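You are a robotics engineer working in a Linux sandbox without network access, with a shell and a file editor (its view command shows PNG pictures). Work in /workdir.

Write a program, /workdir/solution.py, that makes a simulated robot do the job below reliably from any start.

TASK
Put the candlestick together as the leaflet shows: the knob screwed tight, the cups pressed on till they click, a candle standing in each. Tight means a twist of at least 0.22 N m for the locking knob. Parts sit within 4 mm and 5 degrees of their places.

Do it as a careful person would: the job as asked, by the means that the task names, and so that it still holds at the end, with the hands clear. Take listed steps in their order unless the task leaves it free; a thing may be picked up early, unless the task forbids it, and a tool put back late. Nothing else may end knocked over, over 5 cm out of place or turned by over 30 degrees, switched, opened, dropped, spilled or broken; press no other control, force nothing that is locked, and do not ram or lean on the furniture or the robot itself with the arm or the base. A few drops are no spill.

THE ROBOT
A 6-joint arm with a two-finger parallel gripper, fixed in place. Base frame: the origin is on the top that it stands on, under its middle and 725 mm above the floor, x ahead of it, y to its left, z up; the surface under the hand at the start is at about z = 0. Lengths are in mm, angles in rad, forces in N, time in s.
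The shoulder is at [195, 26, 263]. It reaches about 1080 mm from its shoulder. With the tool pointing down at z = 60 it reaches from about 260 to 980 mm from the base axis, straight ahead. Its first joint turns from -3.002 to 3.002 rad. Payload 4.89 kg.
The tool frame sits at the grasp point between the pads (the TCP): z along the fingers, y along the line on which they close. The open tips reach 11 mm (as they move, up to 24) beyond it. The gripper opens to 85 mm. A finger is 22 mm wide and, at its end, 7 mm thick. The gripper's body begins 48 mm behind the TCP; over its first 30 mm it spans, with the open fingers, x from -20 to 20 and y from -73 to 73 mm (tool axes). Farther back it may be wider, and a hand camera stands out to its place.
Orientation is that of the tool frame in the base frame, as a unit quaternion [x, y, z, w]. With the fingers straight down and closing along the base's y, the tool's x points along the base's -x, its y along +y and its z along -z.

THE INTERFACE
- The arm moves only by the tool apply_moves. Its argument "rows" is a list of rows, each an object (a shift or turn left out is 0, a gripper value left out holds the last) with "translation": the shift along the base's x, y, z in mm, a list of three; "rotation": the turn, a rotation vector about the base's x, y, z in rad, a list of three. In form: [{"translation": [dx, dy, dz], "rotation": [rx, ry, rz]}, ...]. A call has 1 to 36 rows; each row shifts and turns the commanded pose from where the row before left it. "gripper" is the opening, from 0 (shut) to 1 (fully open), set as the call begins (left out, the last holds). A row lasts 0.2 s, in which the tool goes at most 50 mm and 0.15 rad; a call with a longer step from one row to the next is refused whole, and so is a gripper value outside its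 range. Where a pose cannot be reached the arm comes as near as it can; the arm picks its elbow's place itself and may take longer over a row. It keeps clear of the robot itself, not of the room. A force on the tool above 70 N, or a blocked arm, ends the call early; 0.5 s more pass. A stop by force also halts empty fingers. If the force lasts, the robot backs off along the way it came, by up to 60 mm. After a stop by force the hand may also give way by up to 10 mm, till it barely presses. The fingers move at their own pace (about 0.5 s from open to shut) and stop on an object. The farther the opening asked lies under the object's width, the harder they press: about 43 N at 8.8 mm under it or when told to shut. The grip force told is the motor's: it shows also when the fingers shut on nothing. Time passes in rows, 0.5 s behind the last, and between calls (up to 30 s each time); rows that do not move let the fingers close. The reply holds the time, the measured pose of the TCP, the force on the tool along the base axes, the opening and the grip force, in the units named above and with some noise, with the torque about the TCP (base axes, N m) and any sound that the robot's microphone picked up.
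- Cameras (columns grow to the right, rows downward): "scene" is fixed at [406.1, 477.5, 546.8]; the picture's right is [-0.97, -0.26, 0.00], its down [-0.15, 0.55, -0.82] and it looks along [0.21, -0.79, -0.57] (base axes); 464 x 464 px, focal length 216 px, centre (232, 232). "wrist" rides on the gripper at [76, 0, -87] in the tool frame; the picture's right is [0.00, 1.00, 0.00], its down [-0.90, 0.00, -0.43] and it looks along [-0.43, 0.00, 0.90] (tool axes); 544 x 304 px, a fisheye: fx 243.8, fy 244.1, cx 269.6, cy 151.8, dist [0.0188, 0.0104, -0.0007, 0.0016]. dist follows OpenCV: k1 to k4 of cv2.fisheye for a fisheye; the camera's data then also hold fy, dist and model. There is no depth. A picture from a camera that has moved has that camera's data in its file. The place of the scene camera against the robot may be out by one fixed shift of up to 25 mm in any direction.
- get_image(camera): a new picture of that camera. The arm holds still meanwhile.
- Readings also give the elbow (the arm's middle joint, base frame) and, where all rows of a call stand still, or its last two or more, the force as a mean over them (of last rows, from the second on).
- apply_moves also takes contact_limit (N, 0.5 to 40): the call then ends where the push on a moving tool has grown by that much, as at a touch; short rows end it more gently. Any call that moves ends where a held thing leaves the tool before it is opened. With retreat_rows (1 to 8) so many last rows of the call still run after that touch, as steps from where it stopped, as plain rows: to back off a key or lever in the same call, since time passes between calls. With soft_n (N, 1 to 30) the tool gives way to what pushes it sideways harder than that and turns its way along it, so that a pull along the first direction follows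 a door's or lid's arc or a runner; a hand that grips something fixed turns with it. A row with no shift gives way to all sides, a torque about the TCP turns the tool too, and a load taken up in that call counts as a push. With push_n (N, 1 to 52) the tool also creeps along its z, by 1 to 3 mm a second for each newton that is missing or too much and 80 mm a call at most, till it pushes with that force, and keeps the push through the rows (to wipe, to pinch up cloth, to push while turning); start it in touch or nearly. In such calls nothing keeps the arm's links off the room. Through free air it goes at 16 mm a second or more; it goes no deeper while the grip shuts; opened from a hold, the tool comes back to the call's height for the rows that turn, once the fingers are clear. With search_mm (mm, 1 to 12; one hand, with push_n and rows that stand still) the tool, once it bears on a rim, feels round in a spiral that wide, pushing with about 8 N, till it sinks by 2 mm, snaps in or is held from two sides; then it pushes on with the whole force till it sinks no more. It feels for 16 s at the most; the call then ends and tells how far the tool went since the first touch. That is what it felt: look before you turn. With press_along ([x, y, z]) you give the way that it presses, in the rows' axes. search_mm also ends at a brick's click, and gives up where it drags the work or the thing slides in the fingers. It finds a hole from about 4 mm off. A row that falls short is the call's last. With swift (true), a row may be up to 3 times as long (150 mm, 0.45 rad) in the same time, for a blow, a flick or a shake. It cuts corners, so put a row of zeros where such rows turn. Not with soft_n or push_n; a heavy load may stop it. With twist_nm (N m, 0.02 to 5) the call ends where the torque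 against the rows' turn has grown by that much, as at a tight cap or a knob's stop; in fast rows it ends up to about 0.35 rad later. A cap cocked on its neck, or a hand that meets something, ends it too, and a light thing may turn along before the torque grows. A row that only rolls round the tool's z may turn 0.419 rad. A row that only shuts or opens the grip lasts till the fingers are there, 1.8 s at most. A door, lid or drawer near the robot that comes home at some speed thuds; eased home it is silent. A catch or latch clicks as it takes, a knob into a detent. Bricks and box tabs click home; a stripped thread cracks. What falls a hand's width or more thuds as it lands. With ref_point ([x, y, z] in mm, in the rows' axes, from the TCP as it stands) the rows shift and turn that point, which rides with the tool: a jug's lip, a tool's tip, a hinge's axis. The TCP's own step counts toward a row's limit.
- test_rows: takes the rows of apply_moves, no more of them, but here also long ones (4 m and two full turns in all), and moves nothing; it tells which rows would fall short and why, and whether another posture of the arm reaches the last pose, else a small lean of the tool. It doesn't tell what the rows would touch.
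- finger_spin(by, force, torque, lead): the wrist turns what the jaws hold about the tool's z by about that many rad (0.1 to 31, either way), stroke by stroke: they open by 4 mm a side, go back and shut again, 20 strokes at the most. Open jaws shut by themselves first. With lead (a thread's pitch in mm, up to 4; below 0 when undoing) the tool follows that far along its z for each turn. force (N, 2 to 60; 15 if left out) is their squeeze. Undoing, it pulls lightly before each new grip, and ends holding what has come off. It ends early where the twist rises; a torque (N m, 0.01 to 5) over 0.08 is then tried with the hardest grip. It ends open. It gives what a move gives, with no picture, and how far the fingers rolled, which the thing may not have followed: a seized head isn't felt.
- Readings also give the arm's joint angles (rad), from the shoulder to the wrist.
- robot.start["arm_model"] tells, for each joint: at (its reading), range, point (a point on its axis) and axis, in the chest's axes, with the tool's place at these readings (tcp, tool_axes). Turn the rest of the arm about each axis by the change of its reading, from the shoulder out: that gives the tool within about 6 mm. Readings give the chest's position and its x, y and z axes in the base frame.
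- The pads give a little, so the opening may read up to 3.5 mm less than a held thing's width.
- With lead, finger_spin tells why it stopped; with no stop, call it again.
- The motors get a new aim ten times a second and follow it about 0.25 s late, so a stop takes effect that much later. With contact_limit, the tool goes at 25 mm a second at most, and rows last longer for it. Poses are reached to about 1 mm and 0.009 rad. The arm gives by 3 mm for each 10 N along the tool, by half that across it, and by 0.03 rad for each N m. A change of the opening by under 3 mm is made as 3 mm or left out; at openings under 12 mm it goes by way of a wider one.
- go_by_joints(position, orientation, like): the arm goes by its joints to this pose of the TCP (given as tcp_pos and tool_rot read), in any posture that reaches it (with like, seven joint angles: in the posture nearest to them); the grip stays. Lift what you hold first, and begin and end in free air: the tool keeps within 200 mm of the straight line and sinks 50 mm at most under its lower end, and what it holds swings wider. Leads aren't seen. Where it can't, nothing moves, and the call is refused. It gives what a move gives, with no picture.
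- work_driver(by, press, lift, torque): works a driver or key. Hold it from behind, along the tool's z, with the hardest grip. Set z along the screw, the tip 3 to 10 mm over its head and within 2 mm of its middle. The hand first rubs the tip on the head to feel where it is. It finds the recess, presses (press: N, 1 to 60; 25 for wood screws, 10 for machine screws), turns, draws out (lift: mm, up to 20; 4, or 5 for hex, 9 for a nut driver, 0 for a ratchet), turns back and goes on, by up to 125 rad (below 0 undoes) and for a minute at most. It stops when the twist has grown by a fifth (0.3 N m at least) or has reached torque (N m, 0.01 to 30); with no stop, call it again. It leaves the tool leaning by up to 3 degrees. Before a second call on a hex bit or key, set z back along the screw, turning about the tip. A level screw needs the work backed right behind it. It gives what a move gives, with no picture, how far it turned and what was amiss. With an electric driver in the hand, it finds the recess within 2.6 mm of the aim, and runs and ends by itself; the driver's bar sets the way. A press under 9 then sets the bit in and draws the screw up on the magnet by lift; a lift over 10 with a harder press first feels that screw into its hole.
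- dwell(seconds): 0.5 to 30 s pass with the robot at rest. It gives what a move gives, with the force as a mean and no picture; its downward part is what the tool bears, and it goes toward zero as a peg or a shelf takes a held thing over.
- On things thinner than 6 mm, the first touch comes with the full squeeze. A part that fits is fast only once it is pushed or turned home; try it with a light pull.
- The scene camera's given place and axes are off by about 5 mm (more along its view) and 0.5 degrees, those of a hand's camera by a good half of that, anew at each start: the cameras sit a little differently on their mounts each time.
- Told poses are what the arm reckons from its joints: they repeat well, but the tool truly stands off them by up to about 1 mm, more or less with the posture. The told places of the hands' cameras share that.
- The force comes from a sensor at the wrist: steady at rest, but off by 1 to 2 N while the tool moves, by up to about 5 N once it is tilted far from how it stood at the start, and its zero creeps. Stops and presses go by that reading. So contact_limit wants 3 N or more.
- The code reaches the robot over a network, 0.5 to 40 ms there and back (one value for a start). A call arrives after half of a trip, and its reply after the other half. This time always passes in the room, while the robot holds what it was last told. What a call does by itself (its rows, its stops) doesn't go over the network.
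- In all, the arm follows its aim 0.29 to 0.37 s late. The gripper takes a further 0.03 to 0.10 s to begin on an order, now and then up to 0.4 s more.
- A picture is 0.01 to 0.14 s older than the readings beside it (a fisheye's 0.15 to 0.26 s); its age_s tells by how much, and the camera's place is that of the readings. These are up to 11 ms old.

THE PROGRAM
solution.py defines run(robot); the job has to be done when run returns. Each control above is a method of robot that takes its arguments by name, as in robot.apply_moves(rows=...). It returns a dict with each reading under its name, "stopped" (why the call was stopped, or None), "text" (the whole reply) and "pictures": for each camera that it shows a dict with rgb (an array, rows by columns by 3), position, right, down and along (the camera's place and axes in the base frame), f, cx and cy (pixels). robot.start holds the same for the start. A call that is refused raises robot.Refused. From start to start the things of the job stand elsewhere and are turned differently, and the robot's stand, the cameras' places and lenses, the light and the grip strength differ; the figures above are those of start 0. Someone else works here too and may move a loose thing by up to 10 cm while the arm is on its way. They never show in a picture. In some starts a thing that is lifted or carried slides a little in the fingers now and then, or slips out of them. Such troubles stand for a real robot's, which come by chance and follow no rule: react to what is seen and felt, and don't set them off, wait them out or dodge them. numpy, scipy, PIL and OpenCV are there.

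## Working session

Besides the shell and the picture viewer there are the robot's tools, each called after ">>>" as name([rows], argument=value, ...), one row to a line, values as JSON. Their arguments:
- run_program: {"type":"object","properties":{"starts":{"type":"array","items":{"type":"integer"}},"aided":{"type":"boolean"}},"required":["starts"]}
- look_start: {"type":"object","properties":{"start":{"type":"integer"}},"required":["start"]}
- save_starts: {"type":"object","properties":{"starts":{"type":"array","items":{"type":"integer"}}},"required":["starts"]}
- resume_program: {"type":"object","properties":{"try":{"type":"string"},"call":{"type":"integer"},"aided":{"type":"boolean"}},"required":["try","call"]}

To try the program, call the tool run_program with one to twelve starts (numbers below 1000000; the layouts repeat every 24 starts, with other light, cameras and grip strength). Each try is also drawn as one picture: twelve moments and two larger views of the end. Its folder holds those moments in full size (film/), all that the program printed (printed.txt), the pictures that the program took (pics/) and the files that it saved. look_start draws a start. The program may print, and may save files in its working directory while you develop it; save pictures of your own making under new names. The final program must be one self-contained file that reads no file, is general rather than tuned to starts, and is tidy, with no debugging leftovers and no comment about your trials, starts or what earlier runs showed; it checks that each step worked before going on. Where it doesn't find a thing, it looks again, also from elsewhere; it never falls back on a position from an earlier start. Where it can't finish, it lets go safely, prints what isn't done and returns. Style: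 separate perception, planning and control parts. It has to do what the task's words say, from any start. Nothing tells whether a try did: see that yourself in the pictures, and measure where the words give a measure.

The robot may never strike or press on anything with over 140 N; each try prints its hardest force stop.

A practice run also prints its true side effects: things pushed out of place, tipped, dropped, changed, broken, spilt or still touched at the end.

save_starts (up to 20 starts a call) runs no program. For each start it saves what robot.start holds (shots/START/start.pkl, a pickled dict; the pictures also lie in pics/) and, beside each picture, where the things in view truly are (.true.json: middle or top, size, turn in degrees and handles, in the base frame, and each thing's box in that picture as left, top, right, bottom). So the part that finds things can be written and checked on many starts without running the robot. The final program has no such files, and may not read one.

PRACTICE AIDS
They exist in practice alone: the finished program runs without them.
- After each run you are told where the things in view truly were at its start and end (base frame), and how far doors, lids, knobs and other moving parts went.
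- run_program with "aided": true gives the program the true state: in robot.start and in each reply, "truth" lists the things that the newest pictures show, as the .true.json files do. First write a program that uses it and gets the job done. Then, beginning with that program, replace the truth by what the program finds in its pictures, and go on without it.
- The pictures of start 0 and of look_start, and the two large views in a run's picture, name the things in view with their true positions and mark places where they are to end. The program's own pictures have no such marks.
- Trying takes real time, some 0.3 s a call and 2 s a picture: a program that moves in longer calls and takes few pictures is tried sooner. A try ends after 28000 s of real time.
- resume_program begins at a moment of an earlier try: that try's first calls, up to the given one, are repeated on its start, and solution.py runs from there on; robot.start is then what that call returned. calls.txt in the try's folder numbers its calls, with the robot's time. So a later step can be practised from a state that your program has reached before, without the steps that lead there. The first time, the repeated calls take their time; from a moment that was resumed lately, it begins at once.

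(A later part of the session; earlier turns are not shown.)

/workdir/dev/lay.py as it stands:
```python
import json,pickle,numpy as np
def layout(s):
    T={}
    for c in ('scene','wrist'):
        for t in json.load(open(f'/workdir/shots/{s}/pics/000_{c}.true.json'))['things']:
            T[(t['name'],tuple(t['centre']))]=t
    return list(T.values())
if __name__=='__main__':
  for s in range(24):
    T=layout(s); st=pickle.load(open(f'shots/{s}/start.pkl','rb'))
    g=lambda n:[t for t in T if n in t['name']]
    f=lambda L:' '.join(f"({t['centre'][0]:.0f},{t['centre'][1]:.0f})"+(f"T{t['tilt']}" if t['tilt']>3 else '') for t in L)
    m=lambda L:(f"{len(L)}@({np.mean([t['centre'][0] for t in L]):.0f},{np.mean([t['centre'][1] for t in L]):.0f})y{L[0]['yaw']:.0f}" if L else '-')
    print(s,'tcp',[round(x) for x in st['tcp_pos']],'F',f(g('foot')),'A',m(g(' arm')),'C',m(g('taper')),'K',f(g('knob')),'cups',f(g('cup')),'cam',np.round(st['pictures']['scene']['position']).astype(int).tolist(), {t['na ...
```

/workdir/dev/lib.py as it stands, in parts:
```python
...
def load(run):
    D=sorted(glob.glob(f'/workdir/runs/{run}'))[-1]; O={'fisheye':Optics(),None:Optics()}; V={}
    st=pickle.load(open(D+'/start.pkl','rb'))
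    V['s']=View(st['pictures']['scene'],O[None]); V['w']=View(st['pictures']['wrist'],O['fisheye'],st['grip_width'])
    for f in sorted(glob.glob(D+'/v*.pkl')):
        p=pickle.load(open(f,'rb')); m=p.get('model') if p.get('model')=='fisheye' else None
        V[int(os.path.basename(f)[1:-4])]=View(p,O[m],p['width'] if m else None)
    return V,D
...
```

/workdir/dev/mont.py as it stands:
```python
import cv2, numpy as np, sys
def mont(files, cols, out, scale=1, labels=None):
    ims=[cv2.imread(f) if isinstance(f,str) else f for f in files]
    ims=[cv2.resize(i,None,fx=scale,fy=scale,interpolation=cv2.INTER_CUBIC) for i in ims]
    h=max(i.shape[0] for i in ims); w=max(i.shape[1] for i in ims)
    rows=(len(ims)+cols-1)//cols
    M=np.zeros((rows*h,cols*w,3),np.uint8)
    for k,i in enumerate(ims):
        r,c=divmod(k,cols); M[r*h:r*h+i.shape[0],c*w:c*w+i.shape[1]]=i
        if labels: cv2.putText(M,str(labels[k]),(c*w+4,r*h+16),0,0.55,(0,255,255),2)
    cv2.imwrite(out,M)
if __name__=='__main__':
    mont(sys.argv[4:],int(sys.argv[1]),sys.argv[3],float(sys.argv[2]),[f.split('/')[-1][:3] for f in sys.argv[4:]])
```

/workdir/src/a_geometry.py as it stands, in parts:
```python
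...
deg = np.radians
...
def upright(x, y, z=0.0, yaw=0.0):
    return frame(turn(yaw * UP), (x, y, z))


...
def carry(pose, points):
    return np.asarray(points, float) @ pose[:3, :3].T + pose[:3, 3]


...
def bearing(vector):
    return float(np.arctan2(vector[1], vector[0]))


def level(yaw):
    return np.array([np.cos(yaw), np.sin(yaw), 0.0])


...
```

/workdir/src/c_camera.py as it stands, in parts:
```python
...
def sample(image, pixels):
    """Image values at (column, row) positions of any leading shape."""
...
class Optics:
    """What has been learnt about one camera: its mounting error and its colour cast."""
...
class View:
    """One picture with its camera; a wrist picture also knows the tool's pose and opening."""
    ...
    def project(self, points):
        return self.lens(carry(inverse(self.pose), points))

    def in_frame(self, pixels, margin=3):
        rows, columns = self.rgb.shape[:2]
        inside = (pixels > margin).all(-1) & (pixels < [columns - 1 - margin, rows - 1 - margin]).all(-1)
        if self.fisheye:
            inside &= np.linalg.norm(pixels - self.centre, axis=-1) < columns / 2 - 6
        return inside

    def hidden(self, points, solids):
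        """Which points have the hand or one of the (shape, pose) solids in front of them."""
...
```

View /workdir/view/a.png

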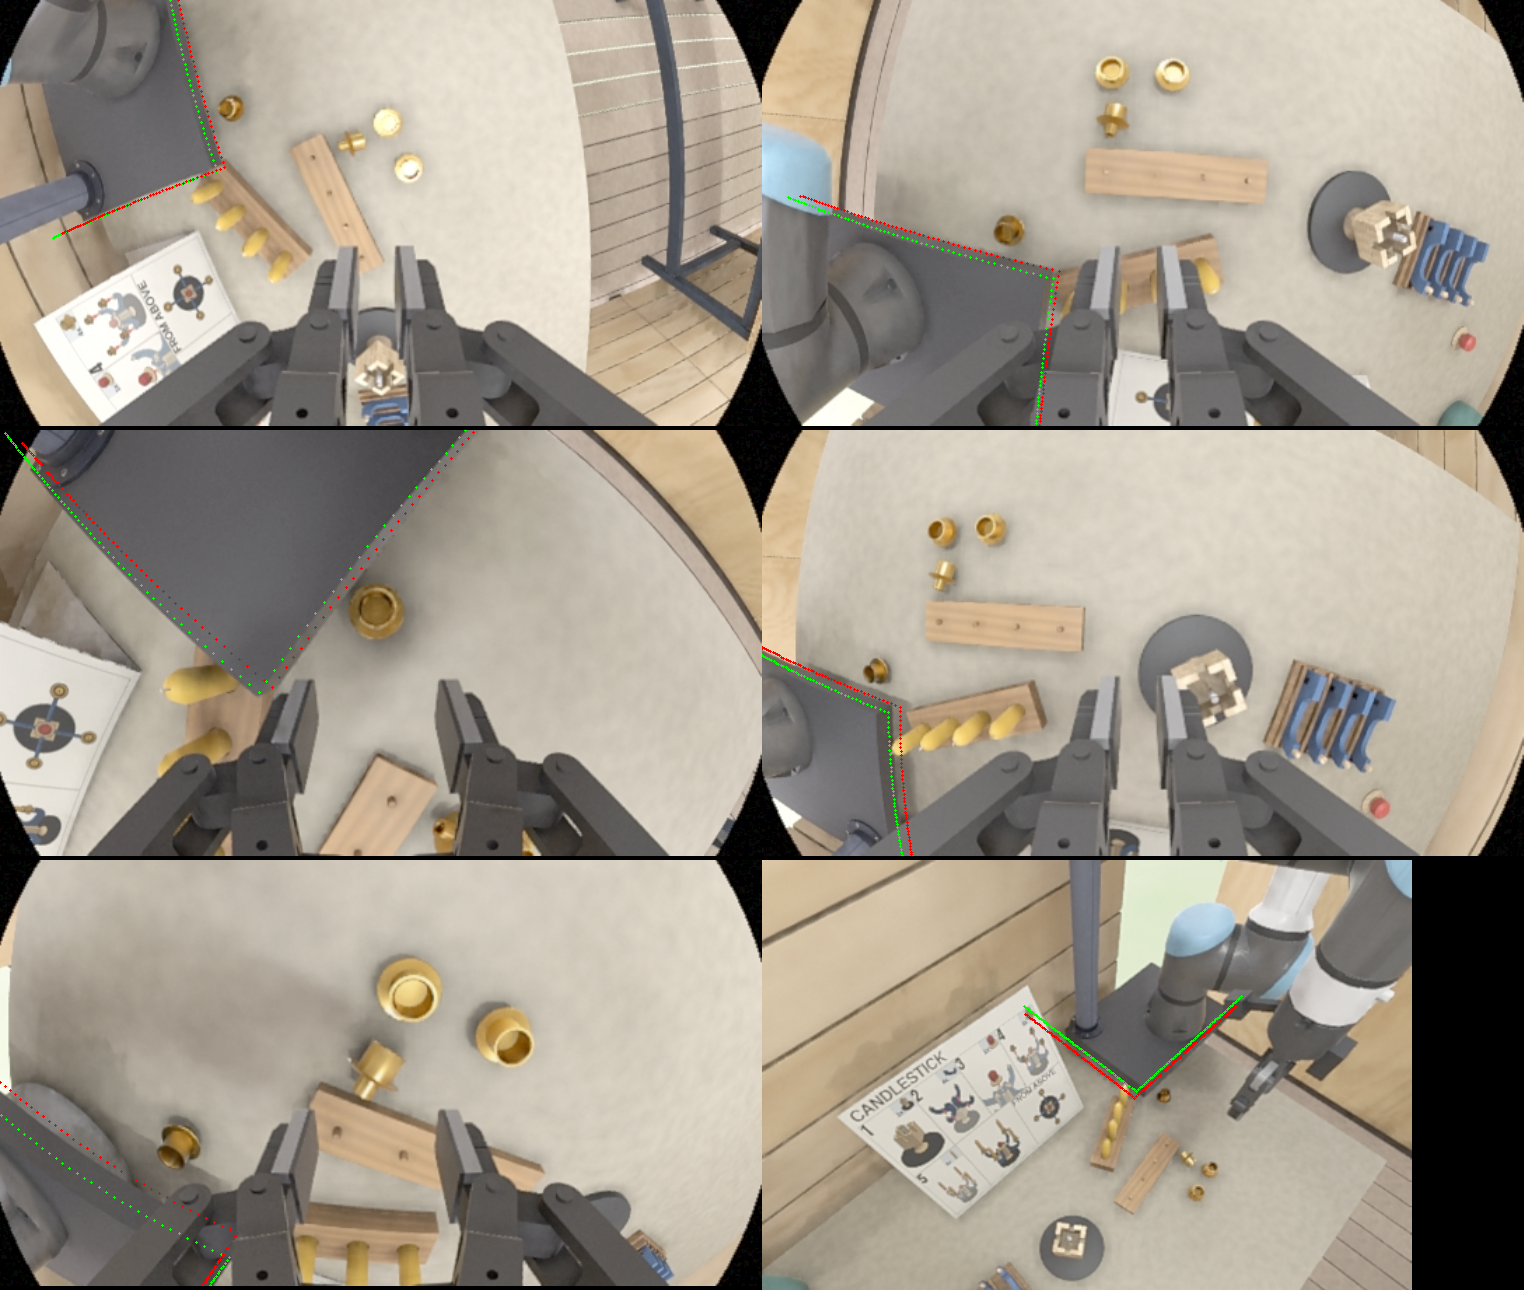

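```bash
cd /workdir/dev; cat > t5.py <<'E'
from lib import *
rng=np.random.default_rng(0)
S={}
def add(n,v,P,white):
    u=v.project(P); ok=v.in_frame(u)&~v.hidden(P,[]); c=sample(v.smooth,u[ok])/white
    S.setdefault(n,[]).append(c)
def doit(v,T):
    foot=[t for t in T if 'foot' in t['name']][0]; F=np.array([*foot['centre'][:2],0])
    P=F+np.c_[rng.uniform(-300,300,(800,2)),np.zeros(800)]; u=v.project(P); ok=v.in_frame(u)&~v.hidden(P,[])
    white=np.median(sample(v.smooth,u[ok]),0); W.append(white)
    add('table',v,P[:60],white)
    for t in T:
        c=np.array(t['centre']); n=t['name']; R=upright(*c[:2],0,deg(t['yaw']))
        if n=='candle cup': add('brass',v,c+rng.normal(0,4,(20,3)),white)
        if n=='taper candle': add('wax',v,c+[0,0,15]+rng.normal(0,1,(10,3))*[1,1,10],white)
        if n=='locking knob': add('red',v,c+[0,0,12]+rng.normal(0,2,(30,3)),white)
        if n=='candlestick arm': add('blue',v,carry(R,[-38,0,50])+rng.normal(0,1,(10,3)),white)
        if n=='candlestick foot':
            d=bearing(v.eye-c); add('black',v,np.array([F+55*level(d+a)+[0,0,10] for a in rng.uniform(-1.5,1.5,30)]),white)
            add('box',v,c+[0,0,35]+rng.normal(0,8,(30,3)),white)
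        if n=='cup holder': add('wood',v,carry(R,rng.uniform([-90,-12,14],[90,12,14],(40,3))),white)
        if n=='leaflet':
            a=rng.uniform(.1,.9,60); add('leaflet',v,carry(R,np.c_[rng.uniform(-190,190,60),-93+186*a,265*a]),white)
W=[]
for run in ('011_start1','011_start4','011_start10'):
    V,D=load(run); T=pickle.load(open(D+'/truth.pkl','rb'))
    for k,v in V.items():
        if v.fisheye: doit(v,T)
    print(run,np.round(W[-14:]).astype(int).tolist())
W=[]
for s in range(24):
    st=pickle.load(open(f'/workdir/shots/{s}/start.pkl','rb')); doit(View(st['pictures']['scene'],Optics()),layout(s))
print(np.round(W).astype(int).tolist())
im=np.full((700,1600,3),255,np.uint8)
cols=dict(table=(128,128,128),brass=(0,100,200),wax=(0,220,220),red=(0,0,255),blue=(255,0,0),black=(0,0,0),box=(200,0,200),wood=(0,160,0),leaflet=(255,200,0))
for n,L in S.items():
    c=np.log(np.vstack(L)+0.03); a=c[:,0]-c[:,1]; b=c[:,1]-c[:,2]; l=c[:,1]
    print(n,len(a),np.percentile(a,[5,25,50,75,95]),np.percentile(b,[5,25,50,75,95]),np.percentile(l,[5,25,50,75,95]))
    for x,y,z in list(zip(a,b,l))[::max(1,len(a)//900)]:
        cv2.circle(im,(int(300+x*350),int(480-y*260)),1,cols[n],-1); cv2.circle(im,(int(1400+z*300),int(480-y*260)),1,cols[n],-1)
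cv2.line(im,(300,0),(300,700),(0,0,0));cv2.line(im,(0,480),(1600,480),(0,0,0));cv2.line(im,(1400,0),(1400,700),(0,0,0))
cv2.imwrite('/workdir/view/a.png',im)
E
python t5.py
```

```text
011_start1 [[207, 193, 173], [189, 176, 154], [188, 175, 154], [192, 180, 158], [166, 151, 133], [178, 167, 147], [155, 141, 122], [114, 102, 92], [196, 186, 173], [174, 160, 140], [189, 178, 157], [190, 178, 157], [192, 177, 155], [178, 160, 139]]
011_start4 [[159, 152, 133], [156, 146, 125], [180, 171, 152], [166, 156, 134], [148, 139, 118], [168, 163, 143], [144, 129, 99], [203, 187, 161], [166, 153, 130], [-9223372036854775808, -9223372036854775808, -9223372036854775808], [172, 162, 143], [133, 116, 92], [147, 135, 111], [179, 163, 143]]
011_start10 [[134, 125, 106], [187, 177, 153], [158, 145, 124], [166, 155, 133], [151, 140, 116], [196, 185, 160], [195, 186, 163], [141, 126, 106], [162, 149, 127], [180, 171, 148], [165, 146, 120], [126, 113, 93], [176, 166, 144], [186, 175, 152]]
[[173, 167, 150], [154, 144, 122], [150, 145, 128], [141, 133, 116], [125, 117, 99], [113, 110, 99], [117, 106, 89], [139, 132, 114], [89, 85, 73], [159, 148, 131], [104, 101, 88], [119, 111, 97], [168, 165, 144], [137, 135, 124], [144, 144, 132], [152, 144, 131], [129, 123, 105], [136, 128, 112], [152, 149, 132], [170, 154, 133], [148, 141, 125], [164, 152, 128], [175, 163, 140], [143, 137, 121]]
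table 2721 [-0.09 -0.03 -0.01  0.    0.17] [-0.17 -0.03 -0.01  0.01  0.2 ] [-0.94 -0.21  0.03  0.13  0.3 ]
leaflet 681 [-0.09 -0.06 -0.05 -0.03  0.07] [-0.14 -0.1  -0.08 -0.06  0.06] [-0.92 -0.14  0.21  0.34  0.43]
black 1620 [-0.11 -0.08 -0.07 -0.05 -0.02] [-0.19 -0.16 -0.14 -0.13 -0.06] [-1.12 -0.9  -0.77 -0.65 -0.47]
box 1490 [-0.04  0.03  0.06  0.1   0.16] [-0.1   0.02  0.08  0.13  0.23] [-1.08 -0.67 -0.4  -0.12  0.25]
blue 1801 [-0.41 -0.36 -0.26 -0.05  0.13] [-0.54 -0.48 -0.4  -0.2   0.03] [-1.26 -0.83 -0.62 -0.36 -0.1 ]
wax 1930 [0.07 0.15 0.19 0.22 0.26] [0.14 0.44 0.74 0.84 0.91] [-0.6  -0.29 -0.08  0.07  0.26]
brass 4298 [nan nan nan nan nan] [nan nan nan nan nan] [nan nan nan nan nan]
numpy/_core/fromnumeric.py:3860: RuntimeWarning: Mean of empty slice.
  return _methods._mean(a, axis=axis, dtype=dtype,
numpy/_core/_methods.py:136: RuntimeWarning: invalid value encountered in divide
  ret = um.true_divide(
/workdir/dev/t5.py:29: RuntimeWarning: invalid value encountered in cast
  print(run,np.round(W[-14:]).astype(int).tolist())
Traceback (most recent call last):
  File "/workdir/dev/t5.py", line 40, in <module>
    cv2.circle(im,(int(300+x*350),int(480-y*260)),1,cols[n],-1); cv2.circle(im,(int(1400+z*300),int(480-y*260)),1,cols[n],-1)
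                   ~~~^^^^^^^^^^^
ValueError: cannot convert float NaN to integer
```

View /workdir/view/a.png

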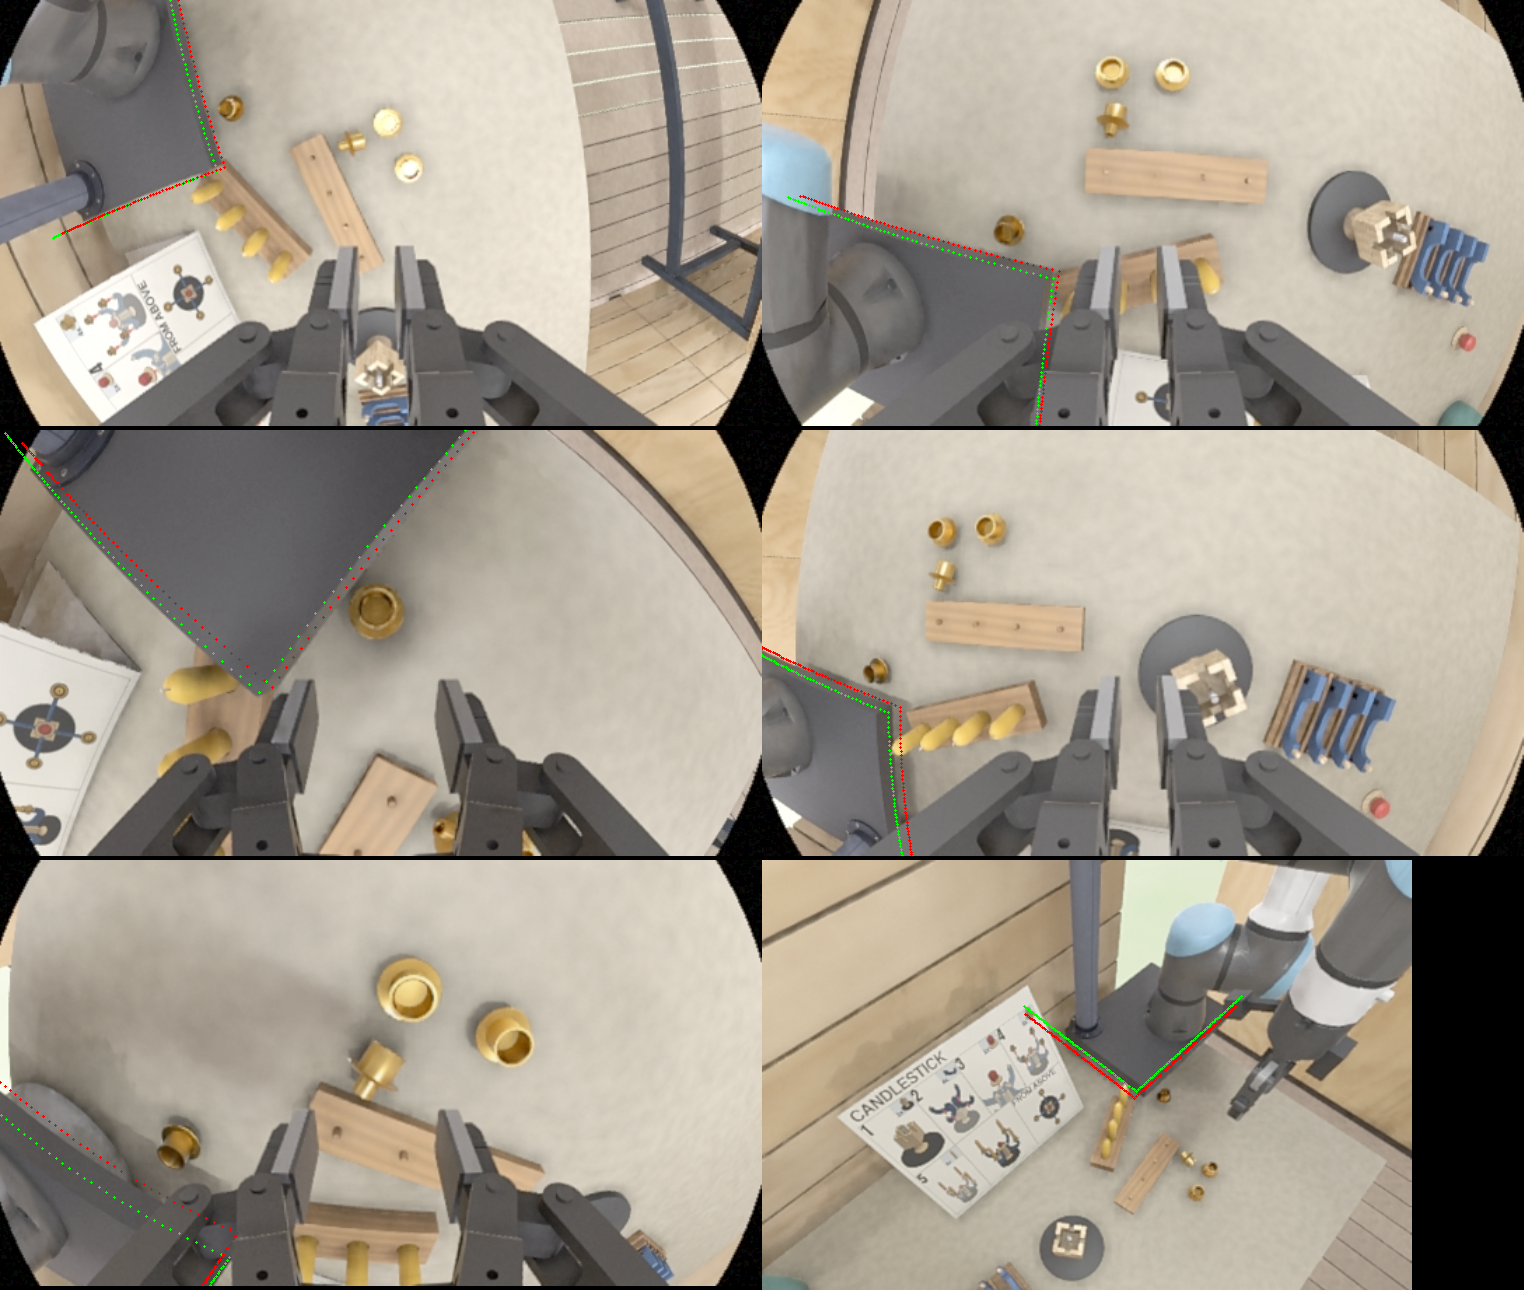

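```bash
cd /workdir/dev; sed -i 's/    white=np.median(sample/    if ok.sum()<50: return\n    white=np.median(sample/; s/print(run,np.round.*$/pass/; s/^print(np.round(W).*$//; s/im=np.full((700,1600,3)/im=np.full((640,1600,3)/' t5.py; python t5.py
```

```text
table 2704 [-0.08 -0.03 -0.01  0.    0.17] [-0.16 -0.03 -0.01  0.01  0.22] [-0.93 -0.2   0.03  0.13  0.3 ]
leaflet 670 [-0.1  -0.07 -0.05 -0.04  0.08] [-0.15 -0.1  -0.08 -0.06  0.09] [-0.82 -0.09  0.22  0.34  0.44]
black 1632 [-0.1  -0.08 -0.07 -0.05 -0.03] [-0.2  -0.16 -0.14 -0.13 -0.06] [-1.13 -0.89 -0.76 -0.65 -0.45]
box 1493 [-0.04  0.03  0.06  0.1   0.15] [-0.11  0.02  0.07  0.12  0.21] [-1.05 -0.65 -0.39 -0.1   0.27]
blue 1790 [-0.41 -0.36 -0.25 -0.05  0.12] [-0.54 -0.48 -0.4  -0.19  0.03] [-1.27 -0.84 -0.62 -0.37 -0.12]
wax 1903 [0.05 0.16 0.19 0.21 0.26] [0.11 0.44 0.73 0.83 0.9 ] [-0.58 -0.26 -0.08  0.06  0.25]
brass 4213 [-0.01  0.14  0.23  0.32  0.41] [0.07 0.38 0.6  0.85 1.26] [-1.02 -0.57 -0.33 -0.09  0.32]
red 1141 [0.08 0.35 0.58 0.7  0.78] [-0.1  -0.04 -0.    0.04  0.11] [-0.91 -0.63 -0.43 -0.28 -0.1 ]
wood 1854 [0.14 0.16 0.18 0.19 0.23] [0.15 0.19 0.21 0.23 0.26] [-0.36 -0.18 -0.09  0.    0.14]
```

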